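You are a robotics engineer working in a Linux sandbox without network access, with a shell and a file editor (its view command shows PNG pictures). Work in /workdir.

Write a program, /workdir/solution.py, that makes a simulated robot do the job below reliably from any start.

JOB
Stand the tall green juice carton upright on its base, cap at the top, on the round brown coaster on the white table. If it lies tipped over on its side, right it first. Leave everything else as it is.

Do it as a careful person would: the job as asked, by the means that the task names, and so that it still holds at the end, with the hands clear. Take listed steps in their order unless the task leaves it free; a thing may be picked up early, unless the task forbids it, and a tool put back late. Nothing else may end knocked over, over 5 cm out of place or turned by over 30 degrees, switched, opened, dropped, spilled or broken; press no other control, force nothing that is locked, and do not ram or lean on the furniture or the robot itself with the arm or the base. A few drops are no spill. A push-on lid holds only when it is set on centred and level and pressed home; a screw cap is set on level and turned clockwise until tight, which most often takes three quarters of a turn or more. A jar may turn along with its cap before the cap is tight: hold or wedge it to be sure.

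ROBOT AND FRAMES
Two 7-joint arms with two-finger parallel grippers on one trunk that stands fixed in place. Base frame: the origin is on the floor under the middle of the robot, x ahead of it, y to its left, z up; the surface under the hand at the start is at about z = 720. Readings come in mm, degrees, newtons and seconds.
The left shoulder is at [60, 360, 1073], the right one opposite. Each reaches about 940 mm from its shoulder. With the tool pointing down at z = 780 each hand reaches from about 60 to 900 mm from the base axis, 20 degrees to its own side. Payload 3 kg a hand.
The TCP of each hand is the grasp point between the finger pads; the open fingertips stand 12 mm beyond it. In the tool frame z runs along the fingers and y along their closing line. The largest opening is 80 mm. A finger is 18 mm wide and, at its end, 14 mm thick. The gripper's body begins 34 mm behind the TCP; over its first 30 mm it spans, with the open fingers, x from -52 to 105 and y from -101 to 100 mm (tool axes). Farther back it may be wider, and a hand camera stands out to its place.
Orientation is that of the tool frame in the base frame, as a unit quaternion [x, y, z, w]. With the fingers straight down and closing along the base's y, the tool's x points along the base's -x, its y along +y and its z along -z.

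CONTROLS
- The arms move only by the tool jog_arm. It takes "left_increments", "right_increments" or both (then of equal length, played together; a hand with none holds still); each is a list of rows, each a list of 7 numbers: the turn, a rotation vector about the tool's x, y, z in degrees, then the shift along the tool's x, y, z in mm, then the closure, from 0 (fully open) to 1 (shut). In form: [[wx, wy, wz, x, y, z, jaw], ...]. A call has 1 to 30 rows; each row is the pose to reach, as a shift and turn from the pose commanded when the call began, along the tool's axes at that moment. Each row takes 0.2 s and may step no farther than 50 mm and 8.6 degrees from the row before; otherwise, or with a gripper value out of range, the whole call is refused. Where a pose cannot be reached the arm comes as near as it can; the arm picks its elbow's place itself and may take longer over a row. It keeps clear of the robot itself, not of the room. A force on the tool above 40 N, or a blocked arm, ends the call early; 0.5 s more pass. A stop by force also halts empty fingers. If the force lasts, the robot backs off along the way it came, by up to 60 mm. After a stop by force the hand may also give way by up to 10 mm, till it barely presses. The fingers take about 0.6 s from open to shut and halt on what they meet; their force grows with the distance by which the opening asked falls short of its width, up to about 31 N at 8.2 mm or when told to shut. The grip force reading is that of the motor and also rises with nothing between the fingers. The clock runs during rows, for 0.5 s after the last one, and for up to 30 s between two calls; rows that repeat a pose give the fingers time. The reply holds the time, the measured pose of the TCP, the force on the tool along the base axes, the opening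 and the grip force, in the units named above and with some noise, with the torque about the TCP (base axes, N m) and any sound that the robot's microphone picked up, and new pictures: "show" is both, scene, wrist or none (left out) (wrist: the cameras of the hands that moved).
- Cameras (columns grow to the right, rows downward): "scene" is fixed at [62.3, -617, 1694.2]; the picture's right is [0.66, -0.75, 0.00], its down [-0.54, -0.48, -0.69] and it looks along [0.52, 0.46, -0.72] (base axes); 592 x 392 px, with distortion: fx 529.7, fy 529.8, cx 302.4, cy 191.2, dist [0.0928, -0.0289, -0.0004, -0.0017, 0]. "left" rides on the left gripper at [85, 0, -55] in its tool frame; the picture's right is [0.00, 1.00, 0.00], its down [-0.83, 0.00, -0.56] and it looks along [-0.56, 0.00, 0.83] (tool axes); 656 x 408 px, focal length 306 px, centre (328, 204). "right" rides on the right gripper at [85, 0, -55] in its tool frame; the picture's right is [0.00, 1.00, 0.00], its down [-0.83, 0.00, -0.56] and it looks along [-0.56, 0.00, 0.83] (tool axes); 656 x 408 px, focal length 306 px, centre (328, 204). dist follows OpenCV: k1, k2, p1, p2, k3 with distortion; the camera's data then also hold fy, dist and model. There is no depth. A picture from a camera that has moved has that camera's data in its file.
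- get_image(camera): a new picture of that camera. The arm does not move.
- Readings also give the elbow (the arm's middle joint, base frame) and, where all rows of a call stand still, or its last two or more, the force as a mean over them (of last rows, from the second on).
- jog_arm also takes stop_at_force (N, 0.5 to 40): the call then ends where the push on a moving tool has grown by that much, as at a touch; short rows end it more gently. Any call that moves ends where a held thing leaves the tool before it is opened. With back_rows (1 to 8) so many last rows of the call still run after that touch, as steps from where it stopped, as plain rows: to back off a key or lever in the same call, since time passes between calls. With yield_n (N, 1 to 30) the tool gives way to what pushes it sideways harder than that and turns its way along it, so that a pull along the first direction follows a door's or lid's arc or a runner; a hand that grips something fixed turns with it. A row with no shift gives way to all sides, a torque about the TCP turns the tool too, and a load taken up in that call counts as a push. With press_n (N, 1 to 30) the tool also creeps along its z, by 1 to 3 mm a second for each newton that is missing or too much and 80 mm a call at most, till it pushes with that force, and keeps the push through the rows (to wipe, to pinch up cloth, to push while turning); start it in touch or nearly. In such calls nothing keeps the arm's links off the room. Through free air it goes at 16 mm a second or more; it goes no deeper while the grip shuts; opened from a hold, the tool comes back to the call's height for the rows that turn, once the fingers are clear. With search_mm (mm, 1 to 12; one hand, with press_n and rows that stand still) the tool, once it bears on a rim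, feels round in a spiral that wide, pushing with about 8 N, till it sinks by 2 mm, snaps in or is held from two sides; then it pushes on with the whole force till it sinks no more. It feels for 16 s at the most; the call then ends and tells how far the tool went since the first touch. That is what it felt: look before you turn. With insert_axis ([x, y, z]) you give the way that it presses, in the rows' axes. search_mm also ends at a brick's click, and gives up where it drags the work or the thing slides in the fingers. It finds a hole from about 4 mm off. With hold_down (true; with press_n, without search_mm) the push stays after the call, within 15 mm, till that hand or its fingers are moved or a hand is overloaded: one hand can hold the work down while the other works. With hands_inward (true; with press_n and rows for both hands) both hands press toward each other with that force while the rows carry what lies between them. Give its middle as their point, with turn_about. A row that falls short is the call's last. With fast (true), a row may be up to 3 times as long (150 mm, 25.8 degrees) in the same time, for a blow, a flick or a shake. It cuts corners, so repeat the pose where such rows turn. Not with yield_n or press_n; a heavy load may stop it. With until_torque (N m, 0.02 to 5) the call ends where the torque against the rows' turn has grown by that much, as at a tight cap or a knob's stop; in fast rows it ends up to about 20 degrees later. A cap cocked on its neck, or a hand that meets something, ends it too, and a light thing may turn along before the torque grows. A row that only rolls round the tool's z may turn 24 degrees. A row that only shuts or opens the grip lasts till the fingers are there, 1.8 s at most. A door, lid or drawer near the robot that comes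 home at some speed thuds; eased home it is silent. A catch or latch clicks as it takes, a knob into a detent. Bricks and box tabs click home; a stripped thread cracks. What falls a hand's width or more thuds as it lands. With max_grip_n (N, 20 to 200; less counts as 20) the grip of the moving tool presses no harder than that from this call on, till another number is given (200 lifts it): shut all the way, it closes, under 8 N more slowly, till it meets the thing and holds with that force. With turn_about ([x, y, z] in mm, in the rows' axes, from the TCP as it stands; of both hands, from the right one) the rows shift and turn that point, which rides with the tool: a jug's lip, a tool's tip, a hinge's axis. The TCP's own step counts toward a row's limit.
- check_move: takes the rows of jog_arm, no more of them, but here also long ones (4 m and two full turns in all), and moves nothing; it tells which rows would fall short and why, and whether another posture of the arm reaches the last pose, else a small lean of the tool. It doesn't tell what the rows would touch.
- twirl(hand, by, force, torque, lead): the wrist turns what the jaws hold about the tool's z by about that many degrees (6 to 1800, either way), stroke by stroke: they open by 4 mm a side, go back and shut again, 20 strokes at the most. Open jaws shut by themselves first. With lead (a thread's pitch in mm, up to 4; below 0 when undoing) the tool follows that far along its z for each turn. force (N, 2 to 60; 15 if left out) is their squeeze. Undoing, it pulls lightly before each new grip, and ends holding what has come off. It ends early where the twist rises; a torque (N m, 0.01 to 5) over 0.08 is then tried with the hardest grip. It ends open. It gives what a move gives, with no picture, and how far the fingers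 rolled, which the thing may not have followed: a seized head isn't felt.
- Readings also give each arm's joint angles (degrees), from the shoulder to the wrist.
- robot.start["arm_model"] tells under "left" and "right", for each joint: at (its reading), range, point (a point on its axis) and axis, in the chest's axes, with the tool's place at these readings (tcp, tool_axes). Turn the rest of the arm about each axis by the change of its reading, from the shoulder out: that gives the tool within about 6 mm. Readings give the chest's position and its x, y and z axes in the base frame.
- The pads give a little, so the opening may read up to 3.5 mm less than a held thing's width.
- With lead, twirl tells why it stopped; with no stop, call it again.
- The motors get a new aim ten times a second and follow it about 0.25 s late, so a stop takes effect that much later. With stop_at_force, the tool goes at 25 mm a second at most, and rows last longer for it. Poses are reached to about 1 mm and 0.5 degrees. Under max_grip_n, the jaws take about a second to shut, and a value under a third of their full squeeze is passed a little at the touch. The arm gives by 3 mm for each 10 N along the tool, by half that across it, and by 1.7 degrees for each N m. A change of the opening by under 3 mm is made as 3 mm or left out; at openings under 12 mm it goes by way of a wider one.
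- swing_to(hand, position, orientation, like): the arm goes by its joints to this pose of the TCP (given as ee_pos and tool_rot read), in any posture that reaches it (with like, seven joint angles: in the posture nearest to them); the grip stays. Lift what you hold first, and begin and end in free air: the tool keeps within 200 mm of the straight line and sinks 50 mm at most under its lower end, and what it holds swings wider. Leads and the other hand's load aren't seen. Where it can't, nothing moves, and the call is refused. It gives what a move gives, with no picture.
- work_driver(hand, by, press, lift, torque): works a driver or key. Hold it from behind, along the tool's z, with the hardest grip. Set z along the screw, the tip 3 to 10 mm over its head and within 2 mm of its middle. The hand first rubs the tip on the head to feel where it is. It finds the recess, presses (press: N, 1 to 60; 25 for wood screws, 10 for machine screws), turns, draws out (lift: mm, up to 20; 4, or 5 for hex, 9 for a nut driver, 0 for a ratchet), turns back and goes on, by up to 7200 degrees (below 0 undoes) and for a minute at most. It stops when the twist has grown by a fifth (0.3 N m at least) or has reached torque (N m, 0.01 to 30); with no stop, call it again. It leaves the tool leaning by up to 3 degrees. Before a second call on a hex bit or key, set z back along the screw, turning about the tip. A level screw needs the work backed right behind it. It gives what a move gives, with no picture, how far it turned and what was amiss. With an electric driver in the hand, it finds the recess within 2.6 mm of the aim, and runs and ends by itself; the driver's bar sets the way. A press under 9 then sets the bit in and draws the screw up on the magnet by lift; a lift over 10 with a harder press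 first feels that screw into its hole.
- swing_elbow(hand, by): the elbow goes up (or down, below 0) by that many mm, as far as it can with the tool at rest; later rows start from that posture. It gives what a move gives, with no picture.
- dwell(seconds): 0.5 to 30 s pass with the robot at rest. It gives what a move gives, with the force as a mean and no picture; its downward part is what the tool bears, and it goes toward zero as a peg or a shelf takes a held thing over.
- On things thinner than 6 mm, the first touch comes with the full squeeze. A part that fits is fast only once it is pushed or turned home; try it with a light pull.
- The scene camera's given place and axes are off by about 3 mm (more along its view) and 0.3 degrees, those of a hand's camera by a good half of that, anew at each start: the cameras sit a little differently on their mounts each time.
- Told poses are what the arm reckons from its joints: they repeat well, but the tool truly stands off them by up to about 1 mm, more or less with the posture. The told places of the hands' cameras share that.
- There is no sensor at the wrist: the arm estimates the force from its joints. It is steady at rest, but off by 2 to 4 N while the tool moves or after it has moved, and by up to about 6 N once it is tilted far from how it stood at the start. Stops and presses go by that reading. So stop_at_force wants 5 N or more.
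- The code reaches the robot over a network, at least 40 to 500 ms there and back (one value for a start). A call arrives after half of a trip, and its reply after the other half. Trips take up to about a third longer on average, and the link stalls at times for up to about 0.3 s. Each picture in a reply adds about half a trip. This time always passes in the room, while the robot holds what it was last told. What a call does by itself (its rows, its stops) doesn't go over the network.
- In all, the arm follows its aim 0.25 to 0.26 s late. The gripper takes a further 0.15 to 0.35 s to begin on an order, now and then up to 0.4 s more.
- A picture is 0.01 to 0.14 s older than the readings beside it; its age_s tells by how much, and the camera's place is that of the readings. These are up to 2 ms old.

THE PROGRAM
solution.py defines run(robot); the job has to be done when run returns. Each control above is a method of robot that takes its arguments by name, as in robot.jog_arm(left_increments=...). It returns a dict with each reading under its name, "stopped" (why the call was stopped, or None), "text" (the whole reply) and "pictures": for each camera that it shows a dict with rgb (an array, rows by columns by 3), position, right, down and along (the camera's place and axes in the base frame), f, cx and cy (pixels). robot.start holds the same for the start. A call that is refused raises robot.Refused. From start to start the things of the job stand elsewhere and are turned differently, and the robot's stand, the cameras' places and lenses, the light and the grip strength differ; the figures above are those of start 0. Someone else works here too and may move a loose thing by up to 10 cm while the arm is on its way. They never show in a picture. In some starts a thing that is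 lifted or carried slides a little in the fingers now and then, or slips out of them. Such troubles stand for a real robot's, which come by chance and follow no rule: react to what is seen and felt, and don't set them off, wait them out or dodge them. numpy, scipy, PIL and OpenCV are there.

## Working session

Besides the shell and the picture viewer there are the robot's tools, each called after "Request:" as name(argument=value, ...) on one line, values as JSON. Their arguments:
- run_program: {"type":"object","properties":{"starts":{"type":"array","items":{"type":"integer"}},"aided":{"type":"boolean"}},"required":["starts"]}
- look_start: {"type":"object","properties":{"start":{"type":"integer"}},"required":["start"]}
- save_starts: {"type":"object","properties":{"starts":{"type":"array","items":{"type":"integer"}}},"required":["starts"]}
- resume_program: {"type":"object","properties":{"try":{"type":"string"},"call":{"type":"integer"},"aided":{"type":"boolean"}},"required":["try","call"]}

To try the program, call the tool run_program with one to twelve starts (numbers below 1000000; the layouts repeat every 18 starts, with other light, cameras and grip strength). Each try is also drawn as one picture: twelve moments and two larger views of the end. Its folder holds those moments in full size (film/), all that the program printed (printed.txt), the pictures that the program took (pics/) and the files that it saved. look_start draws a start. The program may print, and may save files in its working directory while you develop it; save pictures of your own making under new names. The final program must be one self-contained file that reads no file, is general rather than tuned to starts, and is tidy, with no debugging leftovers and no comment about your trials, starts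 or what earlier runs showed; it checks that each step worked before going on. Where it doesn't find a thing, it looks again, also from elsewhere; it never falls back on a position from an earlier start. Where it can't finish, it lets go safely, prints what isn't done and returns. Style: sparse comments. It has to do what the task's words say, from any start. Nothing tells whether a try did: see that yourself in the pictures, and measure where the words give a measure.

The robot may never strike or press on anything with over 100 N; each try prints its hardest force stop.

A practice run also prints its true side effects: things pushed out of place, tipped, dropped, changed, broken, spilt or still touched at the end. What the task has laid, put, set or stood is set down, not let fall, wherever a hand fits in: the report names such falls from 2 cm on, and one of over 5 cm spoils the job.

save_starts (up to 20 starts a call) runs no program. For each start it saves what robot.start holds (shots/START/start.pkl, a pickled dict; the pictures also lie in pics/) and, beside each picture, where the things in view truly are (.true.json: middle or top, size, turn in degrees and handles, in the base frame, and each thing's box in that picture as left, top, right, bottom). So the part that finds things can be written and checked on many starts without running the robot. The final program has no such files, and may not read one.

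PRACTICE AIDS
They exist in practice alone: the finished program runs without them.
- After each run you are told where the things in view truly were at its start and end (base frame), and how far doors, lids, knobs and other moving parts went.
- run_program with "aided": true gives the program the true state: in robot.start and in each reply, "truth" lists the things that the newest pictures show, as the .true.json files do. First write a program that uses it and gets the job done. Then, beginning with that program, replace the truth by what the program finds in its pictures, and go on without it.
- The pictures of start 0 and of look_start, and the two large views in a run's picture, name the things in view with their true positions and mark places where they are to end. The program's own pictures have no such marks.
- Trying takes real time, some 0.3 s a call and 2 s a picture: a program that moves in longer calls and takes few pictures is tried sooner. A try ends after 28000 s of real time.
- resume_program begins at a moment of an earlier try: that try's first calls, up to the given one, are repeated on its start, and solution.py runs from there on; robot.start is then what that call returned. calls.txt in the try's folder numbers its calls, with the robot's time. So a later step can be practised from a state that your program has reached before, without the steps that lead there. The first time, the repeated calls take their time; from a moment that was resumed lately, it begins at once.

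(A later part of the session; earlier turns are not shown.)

```bash
cd /workdir/dev; cat p1_geometry.py p2_vision.py
```

```text
"""Stand the green juice carton upright on the round brown coaster.

One hand takes the carton across its middle, swings it upright and sets it down, while the
other hand's camera watches. Lengths are in mm and angles in degrees, in the base frame.
"""
from collections import Counter, namedtuple
from contextlib import suppress
from itertools import product

import cv2
import numpy as np
from scipy import ndimage
from scipy.spatial.transform import Rotation

TABLE = 720.0
UP = np.array([0.0, 0.0, 1.0])
WORK_AREA = np.array([[250.0, -650.0], [1100.0, 550.0]])

# The carton's frame lies in the middle of its body, with z toward the cap. Its sides bulge.
HALF_LENGTH, HALF_EDGE, HALF_WIDTH, CAP_HEIGHT = 111.0, 32.4, 34.0, 11.0
COASTER_RADIUS, COASTER_HEIGHT = 50.0, 6.0


# ---------------------------------------------------------------- geometry

class Pose(namedtuple("Pose", "p R")):
    """A position and a rotation matrix, or equally shaped arrays of them."""

    def __matmul__(self, other):
        return Pose(self.p + (self.R @ other.p[..., None])[..., 0], self.R @ other.R)

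    def inverse(self):
        return Pose(-self.R.T @ self.p, self.R.T)

    def place(self, points):
        return points @ np.swapaxes(self.R, -1, -2) + self.p[..., None, :]

    def shifted(self, by):
        return Pose(self.p + by, self.R)

    def gap(self, other):
        angle = np.linalg.norm(rotation_vector(self.R.T @ other.R))
        return np.array([np.linalg.norm(other.p - self.p), angle])


def stacked(poses):
    return Pose(*map(np.array, zip(*poses)))


def listed(poses):
    return [Pose(p, R) for p, R in zip(*poses)]


def unit(v):
    return v / np.linalg.norm(v, axis=-1, keepdims=True)


def rotation(vector):
    return Rotation.from_rotvec(vector, degrees=True).as_matrix()


def rotation_vector(R):
    return Rotation.from_matrix(R).as_rotvec(degrees=True)


def frame(x, z):
    y = unit(np.cross(z, x))
    return np.stack([np.cross(y, unit(z)), y, unit(z)], axis=-1)


def bearing(angle):
    angle = np.radians(angle)
    return np.stack([np.cos(angle), np.sin(angle), 0 * angle], axis=-1)


def heading_of(pose):
    return np.degrees(np.arctan2(pose.R[0, 1], -pose.R[1, 1]))


def between(start, end, steps, yaw=0.0):
    """Even steps to the end pose, of whose turn the given part is made about the vertical."""
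    shares = np.arange(1, steps + 1)[:, None] / steps
    rest = rotation_vector(start.R.T @ rotation(-yaw * UP) @ end.R)
    return listed((start.p + shares * (end.p - start.p), rotation(shares * yaw * UP) @ start.R @ rotation(shares * rest)))


def ways_round(start, end, steps):
    """The two ways to a pose: turning left and turning right about the vertical."""
    yaw = (heading_of(end) - heading_of(start)) % 360
    return [between(start, end, steps, way) for way in (yaw, yaw - 360)]


def ramp(value, low, high):
    return np.clip((value - low) / (high - low), 0.0, 1.0)


FINGER_SPHERES = 8


def hand_spheres(width):
    """Spheres (x, y, z, radius) round fingers, palm, camera and wrist, in the tool frame."""
    fingers = [(0, side * (width / 2 + out), z, radius) for side in (-1, 1)
               for out, z, radius in ((7, 3, 13), (11, -9, 13), (15, -21, 14), (17, -33, 15))]
    palm = [(0, y, -66, 30) for y in range(-78, 79, 26)]
    rest = [(85, 0, -55, 22), (50, 0, -80, 16), (-60, 0, -130, 42)]
    wrist = [(0, 0, z, 50) for z in (-125, -170, -210, -250)]
    return np.array(fingers + palm + rest + wrist, float)


class Kinematics:
    """An arm's model, worked for many postures at once."""

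    def __init__(self, start, side):
        model = start["arm_model"][side]
        origin, chest = np.array(start["chest position"]), np.array(start["chest axes"])
        self.home = np.array(model["at"], float)
        self.low, self.high = np.array(model["range"], float).T
        self.points = np.array(model["point"]) @ chest + origin
        self.axes = unit(np.array(model["axis"]) @ chest)
        tool_axes = np.array(model["tool_axes"]) @ chest
        self.tool = Pose(np.array(model["tcp"]) @ chest + origin, frame(tool_axes[0], tool_axes[2]))

    def forward(self, q):
        R, t = np.tile(np.eye(3), (len(q), 1, 1)), np.zeros((len(q), 3))
        points, axes = [], []
        for point, axis, angle in zip(self.points, self.axes, np.radians(q - self.home).T):
            points.append(R @ point + t)
            axes.append(R @ axis)
            K = np.cross(np.eye(3), axis)
            R = R @ (np.eye(3) + np.sin(angle)[:, None, None] * K + (1 - np.cos(angle))[:, None, None] * (K @ K))
            t = points[-1] - R @ point
        return R @ self.tool.p + t, R @ self.tool.R, np.stack(points, 1), np.stack(axes, 1)

    def inverse(self, q, goals, rounds):
        """The least joint motion from q to the goals, and by how much each is missed."""
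        for done in range(rounds + 1):
            p, R, points, axes = self.forward(q)
            turn = Rotation.from_matrix(goals.R @ R.transpose(0, 2, 1)).as_rotvec()
            error = np.hstack([goals.p - p, 200 * turn])
            if done == rounds:
                return q, np.linalg.norm(error, axis=1)
            J = np.concatenate([np.cross(axes, p[:, None] - points), 200 * axes], axis=2)
            step = J @ np.linalg.solve(J.transpose(0, 2, 1) @ J + 150 * np.eye(6), error[..., None])
            step = np.degrees(step[..., 0])
            step /= np.maximum(1, np.abs(step).max(axis=1, keepdims=True) / 20)
            q = np.clip(q + step, self.low + 2, self.high - 2)

    def spheres(self, q, width=80.0):
        """Spheres round the whole arm, the fingers' first."""
        p, R, points, axes = self.forward(q.reshape(-1, 7))
        hand = hand_spheres(width)
        shoulder, elbow, wrist = points[:, 1], points[:, 3], points[:, 5]
        links = [shoulder - 150 * UP] + [shoulder + t * (elbow - shoulder) for t in (0, 0.3, 0.65)]
        links += [elbow + t * (wrist - elbow) for t in (0, 0.25, 0.5, 0.75)]
        links += [wrist + out * axes[:, 5] for out in (-70, 0, 70)]
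        centres = np.concatenate([Pose(p, R).place(hand[:, :3]), np.stack(links, 1)], axis=1)
        radii = np.r_[hand[:, 3], 100, 120, 80, 80, 115, 85, 85, 85, 58, 60, 58]
        return np.dstack([centres, np.tile(radii, (len(p), 1))]).reshape(*q.shape[:-1], -1, 4)

    def strain(self, q):
        """Grows near joint limits, a stretched elbow and a straight wrist, where the arm may flip."""
        margin = np.minimum(q - self.low, self.high - q)
        return (ramp(margin, 14, 2) ** 2).sum(-1) + ramp(q[..., 3], 50, 25) ** 2 + 2 * ramp(q[..., 5], 25, -5) ** 2


# ---------------------------------------------------------------- pictures

FAR = 1e4
BALL = unit(np.array([d for d in product((-1.0, 0.0, 1.0), repeat=3) if any(d)]))
CORNERS = np.array(list(product((-1, 1), repeat=3))) * [HALF_WIDTH, HALF_WIDTH, HALF_LENGTH]
SIDES = np.array([[1.0, 0, 0], [0, 1, 0], [-1, 0, 0], [0, -1, 0]])


def white_of(rgb):
    """The colour of the white table, which fills most of a picture."""
    pixels = rgb.reshape(-1, 3)[::7].astype(float) + 1
    level = pixels.mean(1)
    pale = (level >= np.median(level)) & (np.ptp(pixels, axis=1) < 0.35 * level)
    return np.median(pixels[pale] if pale.any() else pixels, axis=0)


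class View:
    """A picture as a pinhole camera sees it, with colour maps and the depth of what blocks it."""

    def __init__(self, picture, white, spheres, slack):
        self.origin = np.array(picture["position"], float)
        self.axes = np.array([picture["right"], picture["down"], picture["along"]], float)
        self.f, self.slack = picture["f"], slack
        self.centre = np.array([picture["cx"], picture["cy"]], float)
        rgb = np.ascontiguousarray(picture["rgb"])
        if picture.get("dist") is not None:
            lens, pinhole = (np.array([[self.f, 0, self.centre[0]], [0, fy, self.centre[1]], [0, 0, 1]])
                             for fy in (picture.get("fy", self.f), self.f))
            rgb = cv2.undistort(rgb, lens, np.array(picture["dist"], float), None, pinhole)
        self.size = np.array(rgb.shape[1::-1])
        self.colour = np.log(cv2.GaussianBlur(rgb / white * white.mean(), (0, 0), 0.8) + 6).astype(np.float32)
        r, g, b = self.colour.transpose(2, 0, 1)
        self.light = np.exp(self.colour.mean(2)) / np.float32(white.mean())
        self.green = ramp(np.minimum(g - r, g - b + 0.02), 0.05, 0.2) * ramp(b - r, -0.22, -0.1)
        self.red = ramp(r - g, 0.3, 0.5) * ramp(g - b, 0.25, 0.12)
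        r, g, b = cv2.GaussianBlur(self.colour, (0, 0), 1.2).transpose(2, 0, 1)
        self.brown = ramp(r - g, 0.08, 0.15) * ramp(r - g, 0.55, 0.42) * ramp(g - b, 0.12, 0.22)
        self.blocked = np.full(rgb.shape[:2], FAR, np.float32)
        for x, y, z, radius in spheres:
            self.block(BALL * radius * 1.05 + [x, y, z])

    def project(self, points):
        local = (points - self.origin) @ self.axes.T
        depth = local[..., 2]
        return self.centre + self.f * local[..., :2] / np.maximum(depth, 1.0)[..., None], depth

    def outline(self, points):
        pixels, depth = self.project(points)
        mask = np.zeros(self.blocked.shape, np.uint8)
        if (depth > 10).sum() > 2:
            cv2.fillConvexPoly(mask, cv2.convexHull(pixels[depth > 10].round().astype(np.int32)), 1)
        return mask > 0

    def block(self, points):
        mask = self.outline(points)
        self.blocked[mask] = np.minimum(self.blocked[mask], self.project(points.mean(0))[1])

    def at(self, image, pixels):
        column, row = np.moveaxis(np.clip(pixels.round(), 0, self.size - 1).astype(int), -1, 0)
        return image[row, column]

    def shows(self, pixels, depth):
        inside = ((pixels >= 2) & (pixels < self.size - 3)).all(-1)
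        return inside & (depth > 15) & (self.at(self.blocked, pixels) > depth + 10)

    def sample(self, image, points):
        pixels, depth = self.project(points)
        return self.at(image, pixels), self.shows(pixels, depth)


MIRROR_SHIFTS = np.arange(-40, 41)


def finger_symmetry(view):
    """How well the open fingers mirror each other, for each shift of the mirrored picture."""
    slope = cv2.Sobel(view.colour.mean(2), cv2.CV_32F, 1, 0) * (view.blocked < FAR)
    rows, columns = np.nonzero(slope[:, :int(view.centre[0])] > 0.3)
    mirrored = np.clip(int(round(2 * view.centre[0])) - columns + MIRROR_SHIFTS[:, None], 0, view.size[0] - 1)
    return (slope[rows, columns] * np.maximum(-slope[rows, mirrored], 0)).sum(1)


def smooth_at(image, pixels):
    return cv2.remap(image, pixels.astype(np.float32), None, cv2.INTER_LINEAR, borderMode=cv2.BORDER_REPLICATE)


# ---------------------------------------------------------------- the carton

def carton_edges():
    """Points along the carton's edges and bulges: place, direction and both faces' normals."""
    rows = []
    for side in SIDES:
        across = np.cross(UP, side)
        lean = (HALF_WIDTH - HALF_EDGE) / HALF_EDGE
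        for z in np.linspace(-0.92, 0.92, 17) * HALF_LENGTH:
            rows.append((HALF_EDGE * (side + across) + z * UP, UP, side + lean * across, across + lean * side))
            if abs(z) < 0.75 * HALF_LENGTH:
                rows.append((HALF_WIDTH * side + z * UP, UP, side + lean * across, side - lean * across))
        for end, t in product((-UP, UP), np.linspace(-0.8, 0.8, 8)):
            rows.append((HALF_EDGE * (side + t * across) + HALF_LENGTH * end, across, side, end))
    return np.array(rows).transpose(1, 0, 2)


def carton_margins():
    """Points on the margins of the four sides, which are green all round, and their normals."""
    rows = []
    for side in SIDES:
        across, face = np.cross(UP, side) * (HALF_EDGE - 2), side * HALF_EDGE
        rows += [(face + t * across + z * UP, side) for t, z in product((-1, 1), np.linspace(-107, 107, 8))]
        rows += [(face + t * across + z * UP, side) for t, z in product((-0.4, 0.4), (-108, 108))]
    return np.array(rows).transpose(1, 0, 2)


EDGES, MARGINS = carton_edges(), carton_margins()
GRAZING = 0.2  # a side seen flatter than this mirrors the room

# How far a guess may be off, along and about the carton's axes.
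LYING = (2.5, 30, 30, 20, 1.5, 5)
FLAT = (0.5, 30, 30, 20, 0.3, 0.7)
STANDING = (30, 30, 3.5, 1.5, 1.5, 25)
KNOWN = (0.7, 8, 1.5, 1.5, 0.5, 1)


def held_spread(carton):
    """Between the fingers the carton can pivot, and slide downward."""
    return 3 + 7 * abs(carton.R[2, 0]), 1, 1.5 + 7 * abs(carton.R[2, 2]), 1, 12, 1


def is_upright(carton):
    return abs(carton.R[2, 2]) > 0.7


def lowest(carton):
    return carton.place(CORNERS)[:, 2].min()


def gap_to(carton, points):
    local = ((points - carton.p)[..., None, :] @ carton.R)[..., 0, :]
    return np.linalg.norm(np.maximum(np.abs(local) - CORNERS[-1], 0), axis=-1)


def match_outline(view, carton, reach):
    """The edge found within reach of each visible point of the outline, and how sure it is.

    Where the green margin is too thin to show its colour, it still shows as a dark line.
    """
    points = carton.place(EDGES[0])
    tangent, first, second = EDGES[1:] @ carton.R.T
    sight = unit(view.origin - points)
    pixels, depth = view.project(points)
    facing = np.sort([(first * sight).sum(1), (second * sight).sum(1)], axis=0)
    keep = (facing[0] < 0) & (facing[1] > GRAZING) & view.shows(pixels, depth)
    if not keep.any():
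        return np.zeros((0, 3)), np.zeros((0, 3)), np.zeros(0), np.zeros(0)
    points, pixels, depth = points[keep], pixels[keep], depth[keep]
    outward = unit(np.cross(tangent[keep], sight[keep]))
    outward *= np.sign((outward * (first + second)[keep]).sum(1))[:, None]
    across = unit((outward @ view.axes.T)[:, :2])
    per_mm = ((view.project(points + 0.1 * outward)[0] - pixels) * across).sum(1) / 0.1
    offsets = np.linspace(-reach, reach, 61)
    line = pixels[:, None] + (per_mm[:, None] * offsets)[..., None] * across[:, None]
    span = (np.maximum(1.5, 0.5 * per_mm)[:, None] * across)[:, None]
    fading = smooth_at(view.green, line - span) - smooth_at(view.green, line + span)
    rise = smooth_at(view.light, line + span / 2) - smooth_at(view.light, line - span / 2)
    fall = smooth_at(view.light, line - 2.5 * span) - smooth_at(view.light, line - span / 2)
    green_edge, dark_line = fading > 0.2, (rise > 0.025) & (fall > 0.02)
    score = np.where(green_edge, fading * (0.1 + np.abs(rise)), 0) + np.where(dark_line, 0.15 * rise, 0)
    score *= (1 - 0.4 * (offsets / reach) ** 2) * view.shows(line + span, depth[:, None])
    best, rows = score.argmax(1), np.arange(len(points))
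    found = (score[rows, best] > 0) & (best > 0) & (best < len(offsets) - 1)
    return points, outward, offsets[best], found * np.where(green_edge[rows, best], 1.0, 0.5)


Fit = namedtuple("Fit", "pose hits misses")


def fit_carton(views, guess, spread):
    """Fits the outline in all views, each of which may be shifted a little."""
    sigma = np.r_[spread, np.repeat([view.slack for view in views], 3)]
    state = np.zeros(len(sigma))

    def posed(view=None):
        shift = 0 if view is None else state[6 + 3 * view:9 + 3 * view]
        return (guess @ Pose(state[:3], rotation(state[3:6]))).shifted(shift)

    for reach in (18, 14, 10, 7, 5, 4, 4):
        matches = []
        for i, view in enumerate(views):
            points, outward, offset, sure = match_outline(view, posed(i), reach)
            J = np.zeros((len(points), len(state)))
            J[:, :3] = outward @ guess.R
            J[:, 3:6] = np.radians(np.cross(points - posed(i).p, outward) @ guess.R)
            J[:, 6 + 3 * i:9 + 3 * i] = outward
            matches.append((J, offset, sure, 0.5 + np.linalg.norm(points - view.origin, axis=1) / view.f))
        J, offset, sure, noise = map(np.concatenate, zip(*matches))
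        step = np.zeros(len(state))
        for tolerance in (reach / 2, reach / 3, reach / 5, reach / 5):
            weighted = J.T * (sure / noise / (1 + ((offset - J @ step) / tolerance) ** 2)) ** 2
            step = np.linalg.solve(weighted @ J + np.diag(sigma ** -2.0), weighted @ offset - state / sigma ** 2)
        state += step
    sure = sure * (np.abs(offset - J @ step) < 1.0 + noise)
    return Fit(posed(), int((sure == 1).sum()), int((sure == 0).sum()))


def best_fit(views, guesses, spread=None, least=12):
    """The best supported fit, with a slight preference for the earlier guesses."""
    fits = [fit_carton(views, guess, spread or (STANDING if is_upright(guess) else LYING)) for guess in guesses]
    fits = [fit for fit in fits if fit.hits >= max(least, 1.5 * fit.misses)]
    return fits[np.argmax([fit.hits - fit.misses - 2 * i for i, fit in enumerate(fits)])].pose if fits else None


def resting_fit(views, guess):
    """Fits a carton at rest. One that lies is taken as flat on the table unless it is seen to be propped up."""
    carton = best_fit(views, [guess])
    if carton is None or is_upright(carton):
        return carton
    flat = Pose(np.r_[carton.p[:2], TABLE + HALF_WIDTH], frame(UP, carton.R[:, 2] * [1, 1, 0]))
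    level, propped = fit_carton(views, flat, FLAT), fit_carton(views, carton, KNOWN)
    return level.pose if (carton.gap(flat) < (5, 4)).all() and level.hits > 0.85 * propped.hits else carton


def cap_evidence(views, carton):
    """Positive if the cap is at +z: the apple is printed near the base, cap and folded ears lie opposite."""
    def contrast(view, image, patch):
        (one, seen), (other, seen_too) = (view.sample(image, carton.place(patch * [1, 1, end])) for end in (1, -1))
        return ((one - other) * (seen & seen_too)).mean()

    total = 0.0
    cap = np.array(list(product((-9, 0, 9), (-9, 0, 9), (HALF_LENGTH + 7, HALF_LENGTH + 10))))
    for view in views:
        for side in SIDES:
            if unit(view.origin - carton.p - carton.R @ side * HALF_WIDTH) @ carton.R @ side > 0.15:
                face, across = side * HALF_WIDTH, np.cross(UP, side)
                apple = np.array([face + t * across + z * UP for t, z in product((-12, 0, 12), (-70, -55, -40))])
                ear = np.array([face + t * across + z * UP for t, z in product((-5, 0, 5), (92, 97))])
                total += 2 * contrast(view, view.red, apple) + 0.7 * contrast(view, view.green, ear)
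        if abs(unit(view.origin - carton.p) @ carton.R[:, 2]) < 0.45:
            total += 0.7 * contrast(view, view.green, cap)
    return total


def likely_poses(views, count=8):
    """Lying and standing poses whose margins fall on green."""
    grid = np.array(list(product(*(np.arange(low, high, 12.0) for low, high in WORK_AREA.T))))
    distances = [cv2.distanceTransform((view.green < 0.5).astype(np.uint8), cv2.DIST_L2, 3) for view in views]

    def nearness(points, normals, scale):
        total = 0.0
        for view, distance in zip(views, distances):
            pixels, depth = view.project(points)
            seen = view.shows(pixels, depth) & (((view.origin - points) * normals).sum(-1) >= 0)
            total = total + seen * (2 * np.exp(-(view.at(distance, pixels) * depth / view.f / scale) ** 2) - 1)
        return total

    lying = [frame(UP, bearing(yaw)) for yaw in range(0, 180, 9)]
    standing = [frame(bearing(yaw), UP) for yaw in range(0, 90, 18)]
    scored = []
    for turns, height in ((lying, HALF_WIDTH), (standing, HALF_LENGTH + 3)):
        centres = np.c_[grid, np.full(len(grid), TABLE + height)]
        centres = centres[nearness(centres, 0, 45) > 0]
        for R in turns if len(centres) else ():
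            points, normals = MARGINS @ R.T
            score = nearness(centres[:, None] + points, normals, 8).sum(1)
            scored += [(score[i], Pose(centres[i], R)) for i in np.argsort(-score)[:12]]
    chosen = []
    for _, pose in sorted(scored, key=lambda entry: -entry[0]):
        if len(chosen) < count and all((pose.gap(other) > (20, 12)).any() for other in chosen):
            chosen.append(pose)
    return chosen


def find_carton(views, last_seen=None):
    guesses = [last_seen] if last_seen and abs(lowest(last_seen) - TABLE) < 12 else []
    carton = best_fit(views, guesses + likely_poses(views), least=30)
    evidence = cap_evidence(views, carton) if carton else 0.0
    if abs(evidence) < 0.4:
        return None
    return carton if evidence > 0 else Pose(carton.p, carton.R * [1, -1, -1])


# ---------------------------------------------------------------- the coaster and the rest of the table

def table_grid(step, height):
    x, y = np.meshgrid(*(np.arange(low, high, step) for low, high in WORK_AREA.T), indexing="ij")
    return np.stack([x, y, np.full(x.shape, TABLE + height)], axis=-1)


def find_coaster(views, carton):
    """The middle of a brown disc of the coaster's size, which may be partly hidden."""
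    grid = table_grid(2.0, COASTER_HEIGHT / 2)
    radius = np.hypot(*np.mgrid[-33:34, -33:34]) * 2.0 - COASTER_RADIUS
    inside, around = (ring / ring.sum() for ring in ((radius < -1) & (radius > -14), (radius > 1) & (radius < 14)))
    total = np.zeros(grid.shape[:2])
    for view in views:
        brown, seen = view.sample(view.brown, grid)
        if carton is not None:
            seen &= ~view.sample(view.outline(carton.place(CORNERS)), grid)[0]
        score = cv2.filter2D((2.0 * brown - 1) * seen, -1, inside) - 2 * cv2.filter2D(1.0 * brown * seen, -1, around)
        total += np.maximum(score, -0.1) / max(view.slack, 2.0) * 2.0
    peak = np.unravel_index(total.argmax(), total.shape)
    return grid[peak] * [1, 1, 0] + UP * (TABLE + COASTER_HEIGHT) if total[peak] > 0.2 else None


class Clutter:
    """Distances to the other things on the table, which fill what every picture shows as busy."""

    STEP, LAYERS = 10.0, 26

    def __init__(self, views, carton, coaster):
        grid = np.stack([table_grid(self.STEP, layer * self.STEP) for layer in range(self.LAYERS)], axis=2)
        votes, free = np.zeros(grid.shape[:3], int), np.zeros(grid.shape[:3], bool)
        for view in views:
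            hidden = ndimage.binary_dilation(view.outline(carton.place(CORNERS * 1.12)) | (view.blocked < FAR), iterations=6)
            rim = coaster + bearing(np.arange(0, 360, 20)) * (COASTER_RADIUS + 8)
            known = hidden | ndimage.binary_dilation(view.outline(rim), iterations=6)
            detail = cv2.GaussianBlur(view.colour, (0, 0), 1.0) - cv2.GaussianBlur(view.colour, (0, 0), 2.5)
            contrast = np.abs(detail.mean(2)) * ~known
            edges = ndimage.binary_dilation(contrast > 0.018, np.ones((3, 3)), 25, contrast > 0.009)
            size = int(80 * view.f / np.linalg.norm(view.origin - carton.p)) | 1
            disc = cv2.getStructuringElement(cv2.MORPH_ELLIPSE, (size, size))
            busy, seen = view.sample(cv2.morphologyEx(edges.astype(np.uint8), cv2.MORPH_CLOSE, disc) > 0, grid)
            seen &= ~view.sample(hidden, grid)[0]
            votes += seen & busy
            free |= seen & ~busy
        votes[free] = 0
        solid = votes >= np.where(grid[..., 2] < TABLE + 100, 1, 2)
        solid[..., :7] |= (votes[..., 7:9] >= 2).all(axis=2, keepdims=True)  # the foot of a glass hardly shows
        self.taken = np.logical_and.accumulate(solid, axis=2)
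        tall, block = self.taken[..., 2:], np.ones((3, 3, 1))
        tall[:] = ndimage.binary_propagation(ndimage.binary_erosion(tall, block), block, tall)  # drops lone specks
        patches = ndimage.label(ndimage.binary_erosion(free[..., 0] & ~self.taken[..., 0], iterations=4))[0]
        table = ndimage.maximum_filter1d(patches == np.bincount(patches.ravel(), patches.ravel() > 0).argmax(), 25)
        self.taken[~np.logical_or.accumulate(table)] = np.arange(self.LAYERS) == 0  # the gap before the table
        self.distance = ndimage.distance_transform_edt(~self.taken) * self.STEP

    def room(self, points):
        cells = np.round((points - [*WORK_AREA[0], TABLE]) / self.STEP).astype(int)
        inside = np.clip(cells, 0, np.array(self.distance.shape) - 1)
        return self.distance[tuple(np.moveaxis(inside, -1, 0))] + np.linalg.norm(cells - inside, axis=-1) * self.STEP
```

```bash
cd /workdir/dev; cat p3_plan.py
```

```text
# ---------------------------------------------------------------- planning

CARRY_HEIGHT, HOVER_HEIGHT, SAFE_HEIGHT, TOPPLING_PITCH = 30.0, 20.0, TABLE + 370, 75.0
LOOK_GAP, NEAR_GAP, RETREAT, WRIST_LENGTH = 140.0, 55.0, 95.0, 210.0
SHOULDER, REACH = (60.0, 360.0), 790.0
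PUSH_LIMIT, IMPOSSIBLE = 38.0, 1000.0
CAMERA_MOUNT = Pose(np.array([85.0, 0.0, -55.0]), rotation([0, -34, 0]))
HULL = np.array(list(product((-1, 1), (-1, 0, 1), np.linspace(-1, 1.05, 6)))) * [HALF_EDGE, HALF_EDGE, HALF_LENGTH]

TURNS = range(-270, 271, 15)
SCHEDULES = [(1, 1), (0.6, 1), (0, 1), (0.3, 0.6)]  # the shares of the turn done before and after standing up

Plan = namedtuple("Plan", "cost arm kind hold approach route path postures")


def hold_at(lean, depth, camera_end):
    """The tool in the carton's frame: over the +x side, at the balance point."""
    return Pose(np.array([depth, 0.0, 11.0]), frame(camera_end * UP, -rotation([0, -lean, 0])[:, 0]))


HOLDS = [(0.0, hold_at(10, 4, -1)), (0.5, hold_at(0, 3, -1)), (1.0, hold_at(0, 3, 1)), (1.0, hold_at(20, 9, -1))]
FAR_HOLDS = [(cost, hold_at(way * lean, depth, -way)) for cost, lean, depth in ((0, 18, 9), (2, 30, 18)) for way in (1, -1)]
PALM_LEAN = 19  # a raised carton may pivot in the fingers until it meets the palm


def carried(states):
    """The carton's poses for states of x, y, the cap's heading, the pitch and the room beneath it."""
    x, y, heading, pitch, room = np.moveaxis(states, -1, 0)
    sin, cos = np.sin(np.radians(pitch)), np.cos(np.radians(pitch))
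    axis = bearing(heading) * cos[..., None] + UP * sin[..., None]
    face = UP * cos[..., None] - bearing(heading) * sin[..., None]
    height = TABLE + room + HALF_LENGTH * np.abs(sin) + HALF_WIDTH * np.abs(cos)
    return Pose(np.stack([x, y, height], axis=-1), frame(face, axis))


def state_of(carton):
    pitch = np.degrees(np.arctan2(carton.R[2, 2], carton.R[2, 0]))
    return np.array([*carton.p[:2], heading_of(carton), pitch, lowest(carton) - TABLE])


def levelled(state, room):
    return np.r_[state[:3], 90.0 * (state[3] > 45), room]


def fallen(states):
    """Where the carton would land if it slipped: unless nearly upright, it topples capward."""
    x, y, heading, pitch, room = np.moveaxis(states, -1, 0)
    topples = pitch < TOPPLING_PITCH
    ahead = topples * (HALF_LENGTH * (1 - np.cos(np.radians(pitch))) + HALF_WIDTH * np.sin(np.radians(pitch)))
    landed = carried(np.stack([x, y, heading, 90.0 * ~topples, 0 * room], axis=-1))
    return landed.shifted(ahead[..., None] * bearing(heading))


def spare_reach(points):
    return REACH - np.linalg.norm(np.abs(points[..., :2]) - SHOULDER, axis=-1)


def ring(middle, distances):
    return [middle[:2] + far * bearing(angle)[:2] for far, angle in product(distances, range(0, 360, 30))]


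def free_sides(carton):
    """The carton's frame, turned so that +x is a side over which the hand can come."""
    turned = [Pose(carton.p, carton.R @ rotation(angle * UP)) for angle in (0, 90, 180, 270)]
    return turned if is_upright(carton) else [max(turned, key=lambda pose: pose.R[2, 0])]


def raised(pose):
    return pose.shifted(UP * max(0.0, SAFE_HEIGHT - pose.p[2]))


def crowding(room):
    """A cost for paths (first axis) whose steps (second axis) bring any part near an obstacle."""
    nearness = ramp(room.min(-1), 45, -5)
    return 12 * nearness.max(-1) ** 4 + 0.3 * (nearness ** 2).sum(-1)


def rehearse(arm, joints, paths, clutter=None):
    """The arm's postures along each path, and a cost for short reach, strain and tight places."""
    joints = np.broadcast_to(joints, (len(paths.p), 7))
    postures, misses = [], []
    for step in zip(paths.p.swapaxes(0, 1), paths.R.swapaxes(0, 1)):
        joints, miss = arm.kinematics.inverse(joints, Pose(*step), 5)
        postures.append(joints)
        misses.append(miss)
    postures, strain = np.stack(postures, 1), arm.kinematics.strain(np.stack(postures, 1))
    miss = np.max(misses, 0)
    cost = np.maximum(miss - 2, 0) + IMPOSSIBLE * (miss > 12) + strain.max(1) + strain.mean(1)
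    if clutter:
        spheres = arm.kinematics.spheres(postures)[..., FINGER_SPHERES:, :]
        cost += crowding(np.minimum(clutter.room(spheres[..., :3]), spheres[..., 2] - TABLE + 25) - spheres[..., 3])
    return postures, cost


def stations(routes, counts):
    legs = [np.linspace(routes[:, i], routes[:, i + 1], count + 1, axis=1)[:, 1:] for i, count in enumerate(counts)]
    return np.concatenate([routes[:, :1], *legs], axis=1)


def route_costs(routes, coaster, clutter):
    """Counts the time, the more where the carton passes near something or would fall on it if it slipped."""
    states = stations(routes, (8, 14, 9, 6))
    seconds = np.abs(np.diff(states, axis=1)).max(-1) / 25
    states = (states[:, 1:] + states[:, :-1]) / 2
    landed, pitch = fallen(states), states[..., 3]
    footprint, topples = landed.place(HULL[HULL[:, 0] < 0]), pitch < TOPPLING_PITCH
    harm = 0.5 * ramp(clutter.room(footprint).min(-1), 35, 0) + ramp(clutter.room(footprint + 70 * UP).min(-1), 30, 0)
    harm += topples * (1.3 * ramp(gap_to(landed, coaster) - COASTER_RADIUS, 25, 0) + ramp(spare_reach(landed.p), -20, -90))
    drop = harm * np.where(topples, 0.25 + pitch / 60, 0.15)
    bump = 8 * ramp(clutter.room(carried(states).place(HULL)).min(-1), 45, 0) ** 2
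    return (seconds * (0.06 + drop + bump)).sum(1)


def possible_routes(state, coaster, clutter):
    """For each turn, routes that shift the carton to a spot, stand it up there and bring it over the coaster."""
    def route(turn, spot, flat, rising):
        corners = (spot, 0, state[3]), (spot, flat, state[3]), (spot, rising, 90), (coaster[:2], 1, 90)
        return [state] + [(*place, state[2] + share * turn, pitch, CARRY_HEIGHT) for place, share, pitch in corners]

    spots = [state[:2]] + ring(state, (50, 100)) + ring(coaster, (110, 160, 210))
    schedules = SCHEDULES if state[3] < 90 else [(0.5, 1)]
    routes = np.array([[route(turn, spot, *shares) for spot, shares in product(spots, schedules)] for turn in TURNS])
    return routes, np.array([route_costs(row, coaster, clutter) for row in routes])


def resting_places(state, hold, coaster, proper, clutter):
    """Where to put the carton down for a new grip, best first: within reach, and off the coaster or fully on it."""
    level = levelled(state, max(state[4], HOVER_HEIGHT))
    places = np.array([[*spot, *level[2:]] for spot in [state[:2], coaster[:2]] + ring(state, (30, 60, 90, 120, 150))])
    resting, hand = fallen(places), hand_spheres(80.0)
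    way = carried(np.concatenate([np.linspace(level, places, 5, axis=1)[:, 1:], places[:, None] * [1, 1, 1, 1, 0]], axis=1))
    beside = np.minimum(gap_to(resting, coaster), gap_to(resting, proper)) - COASTER_RADIUS
    costs = np.linalg.norm(places[:, :2] - state[:2], axis=1) / 100
    costs += 2 * ramp(clutter.room(resting.place(HULL)).min(-1), 30, 0)
    costs += 4 * ramp(clutter.room(way.place(HULL)).min(-1), 30, 0).mean(1)
    costs += crowding(clutter.room((way @ hold).place(hand[:, :3])) - hand[:, 3])
    if level[3]:
        centred = np.linalg.norm(places[:, :2] - coaster[:2], axis=1) < 10
        costs += 10 * ramp(beside, 12, 2) * ~(centred & (np.linalg.norm(coaster - proper) < PUSH_LIMIT))
    else:
        costs += 4 * ramp(beside, 15, 0) + 10 * ramp(spare_reach(places), 30, -70)
    return places[np.argsort(costs)]


def tool_paths(states, hold):
    """The tool's poses through the states, down to the table and away."""
    tools = carried(np.concatenate([states, states[:, -1:] * [1, 1, 1, 1, 0]], axis=1)) @ hold
    clear = Pose(tools.p[:, -1:], tools.R[:, -1:]) @ Pose(-RETREAT * UP, np.eye(3))
    return Pose(*(np.concatenate(parts, axis=1) for parts in zip(tools, clear)))


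def plan_carry(arm, joints, hold, routes, costs, clutter):
    tools = carried(routes) @ hold
    reach = np.linalg.norm(tools.p - WRIST_LENGTH * tools.R[..., 2] - arm.kinematics.points[1], axis=-1).max(-1)
    rows, columns = np.arange(len(TURNS))[:, None], np.argsort(costs + 3 * ramp(reach, 760, 840) ** 2)[:, :8]
    routes, costs = np.concatenate(routes[rows, columns]), np.concatenate(costs[rows, columns])
    states = stations(routes, (5, 9, 9, 4))
    paths = tool_paths(states, hold)
    postures, effort = rehearse(arm, joints, paths, clutter)
    costs += effort
    easy = np.argsort(costs)[:80]
    pivoted = tool_paths(states[easy, 17:], Pose(hold.p, hold_at(PALM_LEAN, 0, np.sign(hold.R[2, 0])).R))
    costs[easy] += np.minimum(rehearse(arm, postures[easy, 17], pivoted)[1], 5)
    return [Plan(costs[i], arm, None, hold, [], routes[i], listed((paths.p[i], paths.R[i])), postures[i])
            for i in easy[np.argsort(costs[easy])[:20:4]]]


def plan_grasps(arms, carton, holds, clutter, failures):
    """Ways to take hold of the carton, easiest first. Kinds of grasp that have failed cost more."""
    sides, grasps = free_sides(carton), []
    for kind in product(range(len(arms)), range(len(sides)), range(len(holds))):
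        arm, side, (cost, hold) = arms[kind[0]], sides[kind[1]], holds[kind[2]]
        descent = [(side @ hold).shifted(gap * side.R[:, 0]) for gap in (LOOK_GAP, NEAR_GAP, 0.0)]
        start, end = (raised(pose) if is_upright(carton) else pose for pose in (arm.pose, descent[0]))
        ways = [[start] + way + descent for way in ways_round(start, end, 9)]
        postures, efforts = rehearse(arm, arm.joints, stacked(map(stacked, ways)), clutter)
        lifted = levelled(state_of(side), CARRY_HEIGHT)
        grasps += [Plan(cost + effort + 2 * failures[kind], arm, kind, hold, way, lifted[None], [], joints)
                   for way, joints, effort in zip(ways, postures, efforts) if effort < IMPOSSIBLE]
    return sorted(grasps, key=lambda grasp: grasp.cost)[:8]


def plan_transfer(grasps, coaster, clutter):
    """Extends the grasps to plans for the whole job."""
    starts = {grasp.kind[1]: grasp.route[0] for grasp in grasps}
    routes = {side: possible_routes(state, coaster, clutter) for side, state in starts.items()}
    return [grasp._replace(cost=grasp.cost + plan.cost, route=plan.route, path=plan.path,
                           postures=np.vstack([grasp.postures, plan.postures]))
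            for grasp in grasps
            for plan in plan_carry(grasp.arm, grasp.postures[-1], grasp.hold, *routes[grasp.kind[1]], clutter)]


def plan_slides(arms, coaster, proper, carton, clutter):
    """Ways to slide the coaster under the fingertips to its proper place, or as near as the carton allows."""
    spots = np.array([[*spot, coaster[2]] for spot in [proper[:2]] + ring(proper, (10, 20, 30))])
    room = gap_to(carton, np.linspace(coaster, spots, 6)[1:]).min(0) - COASTER_RADIUS
    costs = np.linalg.norm(spots - proper, axis=1) / 20 + 2 * ramp(room, 20, 0) + IMPOSSIBLE * (room < 0)
    plans = []
    for arm, angle in product(arms, range(0, 360, 30)):
        start, end = (Pose(place + 25 * UP, frame(bearing(angle), -UP)) for place in (coaster, spots[costs.argmin()]))
        low = between(raised(start), start, 4) + between(start, end, 3)
        ways = [[raised(arm.pose)] + way + low for way in ways_round(raised(arm.pose), raised(start), 9)]
        postures, efforts = rehearse(arm, arm.joints, stacked(map(stacked, ways)), clutter)
        spheres = arm.kinematics.spheres(postures, 40.0)
        gaps = gap_to(carton, spheres[..., :3]) - spheres[..., 3]
        efforts += costs.min() + crowding(gaps) + IMPOSSIBLE * (gaps.min((1, 2)) < 8)
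        plans += [Plan(effort, arm, None, None, way[:-3], None, way[-3:], joints)
                  for way, joints, effort in zip(ways, postures, efforts)]
    return plans


def gap_between(spheres, others):
    apart = np.linalg.norm(spheres[..., None, :3] - others[:, :3], axis=-1)
    return (apart - spheres[..., None, 3] - others[:, 3]).min((-1, -2))


def viewpoint(target, angle, distance):
    """The tool's pose from which its camera looks down at the target."""
    place = target + distance * bearing(angle) + 430 * UP
    return Pose(place, frame(bearing(angle), target + 80 * UP - place)) @ CAMERA_MOUNT.inverse()


class Lookouts:
    """Paths that bring an arm's camera to places round a target."""

    def __init__(self, arm, target, other):
        paths, sights, costs = [], [], []
        start = raised(arm.pose)
        for angle, distance in product(range(0, 360, 20), (240, 300, 360, 420)):
            end = viewpoint(target, angle, distance)
            rim = target + COASTER_RADIUS * bearing(angle + np.arange(-60, 61, 30))
            for way in ways_round(start, end, 8):
                paths.append([start] + way)
                sights.append(np.dstack([np.linspace((end @ CAMERA_MOUNT).p, rim, 20, axis=1), np.zeros((len(rim), 20))]))
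                costs.append(abs(distance - 300) / 150 + np.linalg.norm(way[-1].p - start.p) / 800)
        postures, effort = rehearse(arm, arm.joints, stacked(map(stacked, paths)))
        spheres = arm.kinematics.spheres(postures)
        costs += effort + np.maximum(40 - gap_between(spheres, other.spheres()).min(1), 0) / 10
        easy = np.argsort(costs)[:40]
        self.other, self.paths = other, [paths[i] for i in easy]
        self.costs, self.sights, self.spheres = costs[easy], np.array(sights)[easy], spheres[easy, -1]

    def best(self, postures):
        """Cost and path of the lookout that is clear of the other arm's postures and not hidden by the last two."""
        bodies = self.other.kinematics.spheres(postures)
        clear = np.min([gap_between(self.spheres, body) for body in bodies], axis=0)
        hidden = np.mean([ramp(gap_between(self.sights, body), 20, -10).mean(1) for body in bodies[-2:]], axis=0)
        costs = self.costs + np.maximum(70 - clear, 0) / 10 + 6 * hidden
        return costs.min(), self.paths[costs.argmin()]
```

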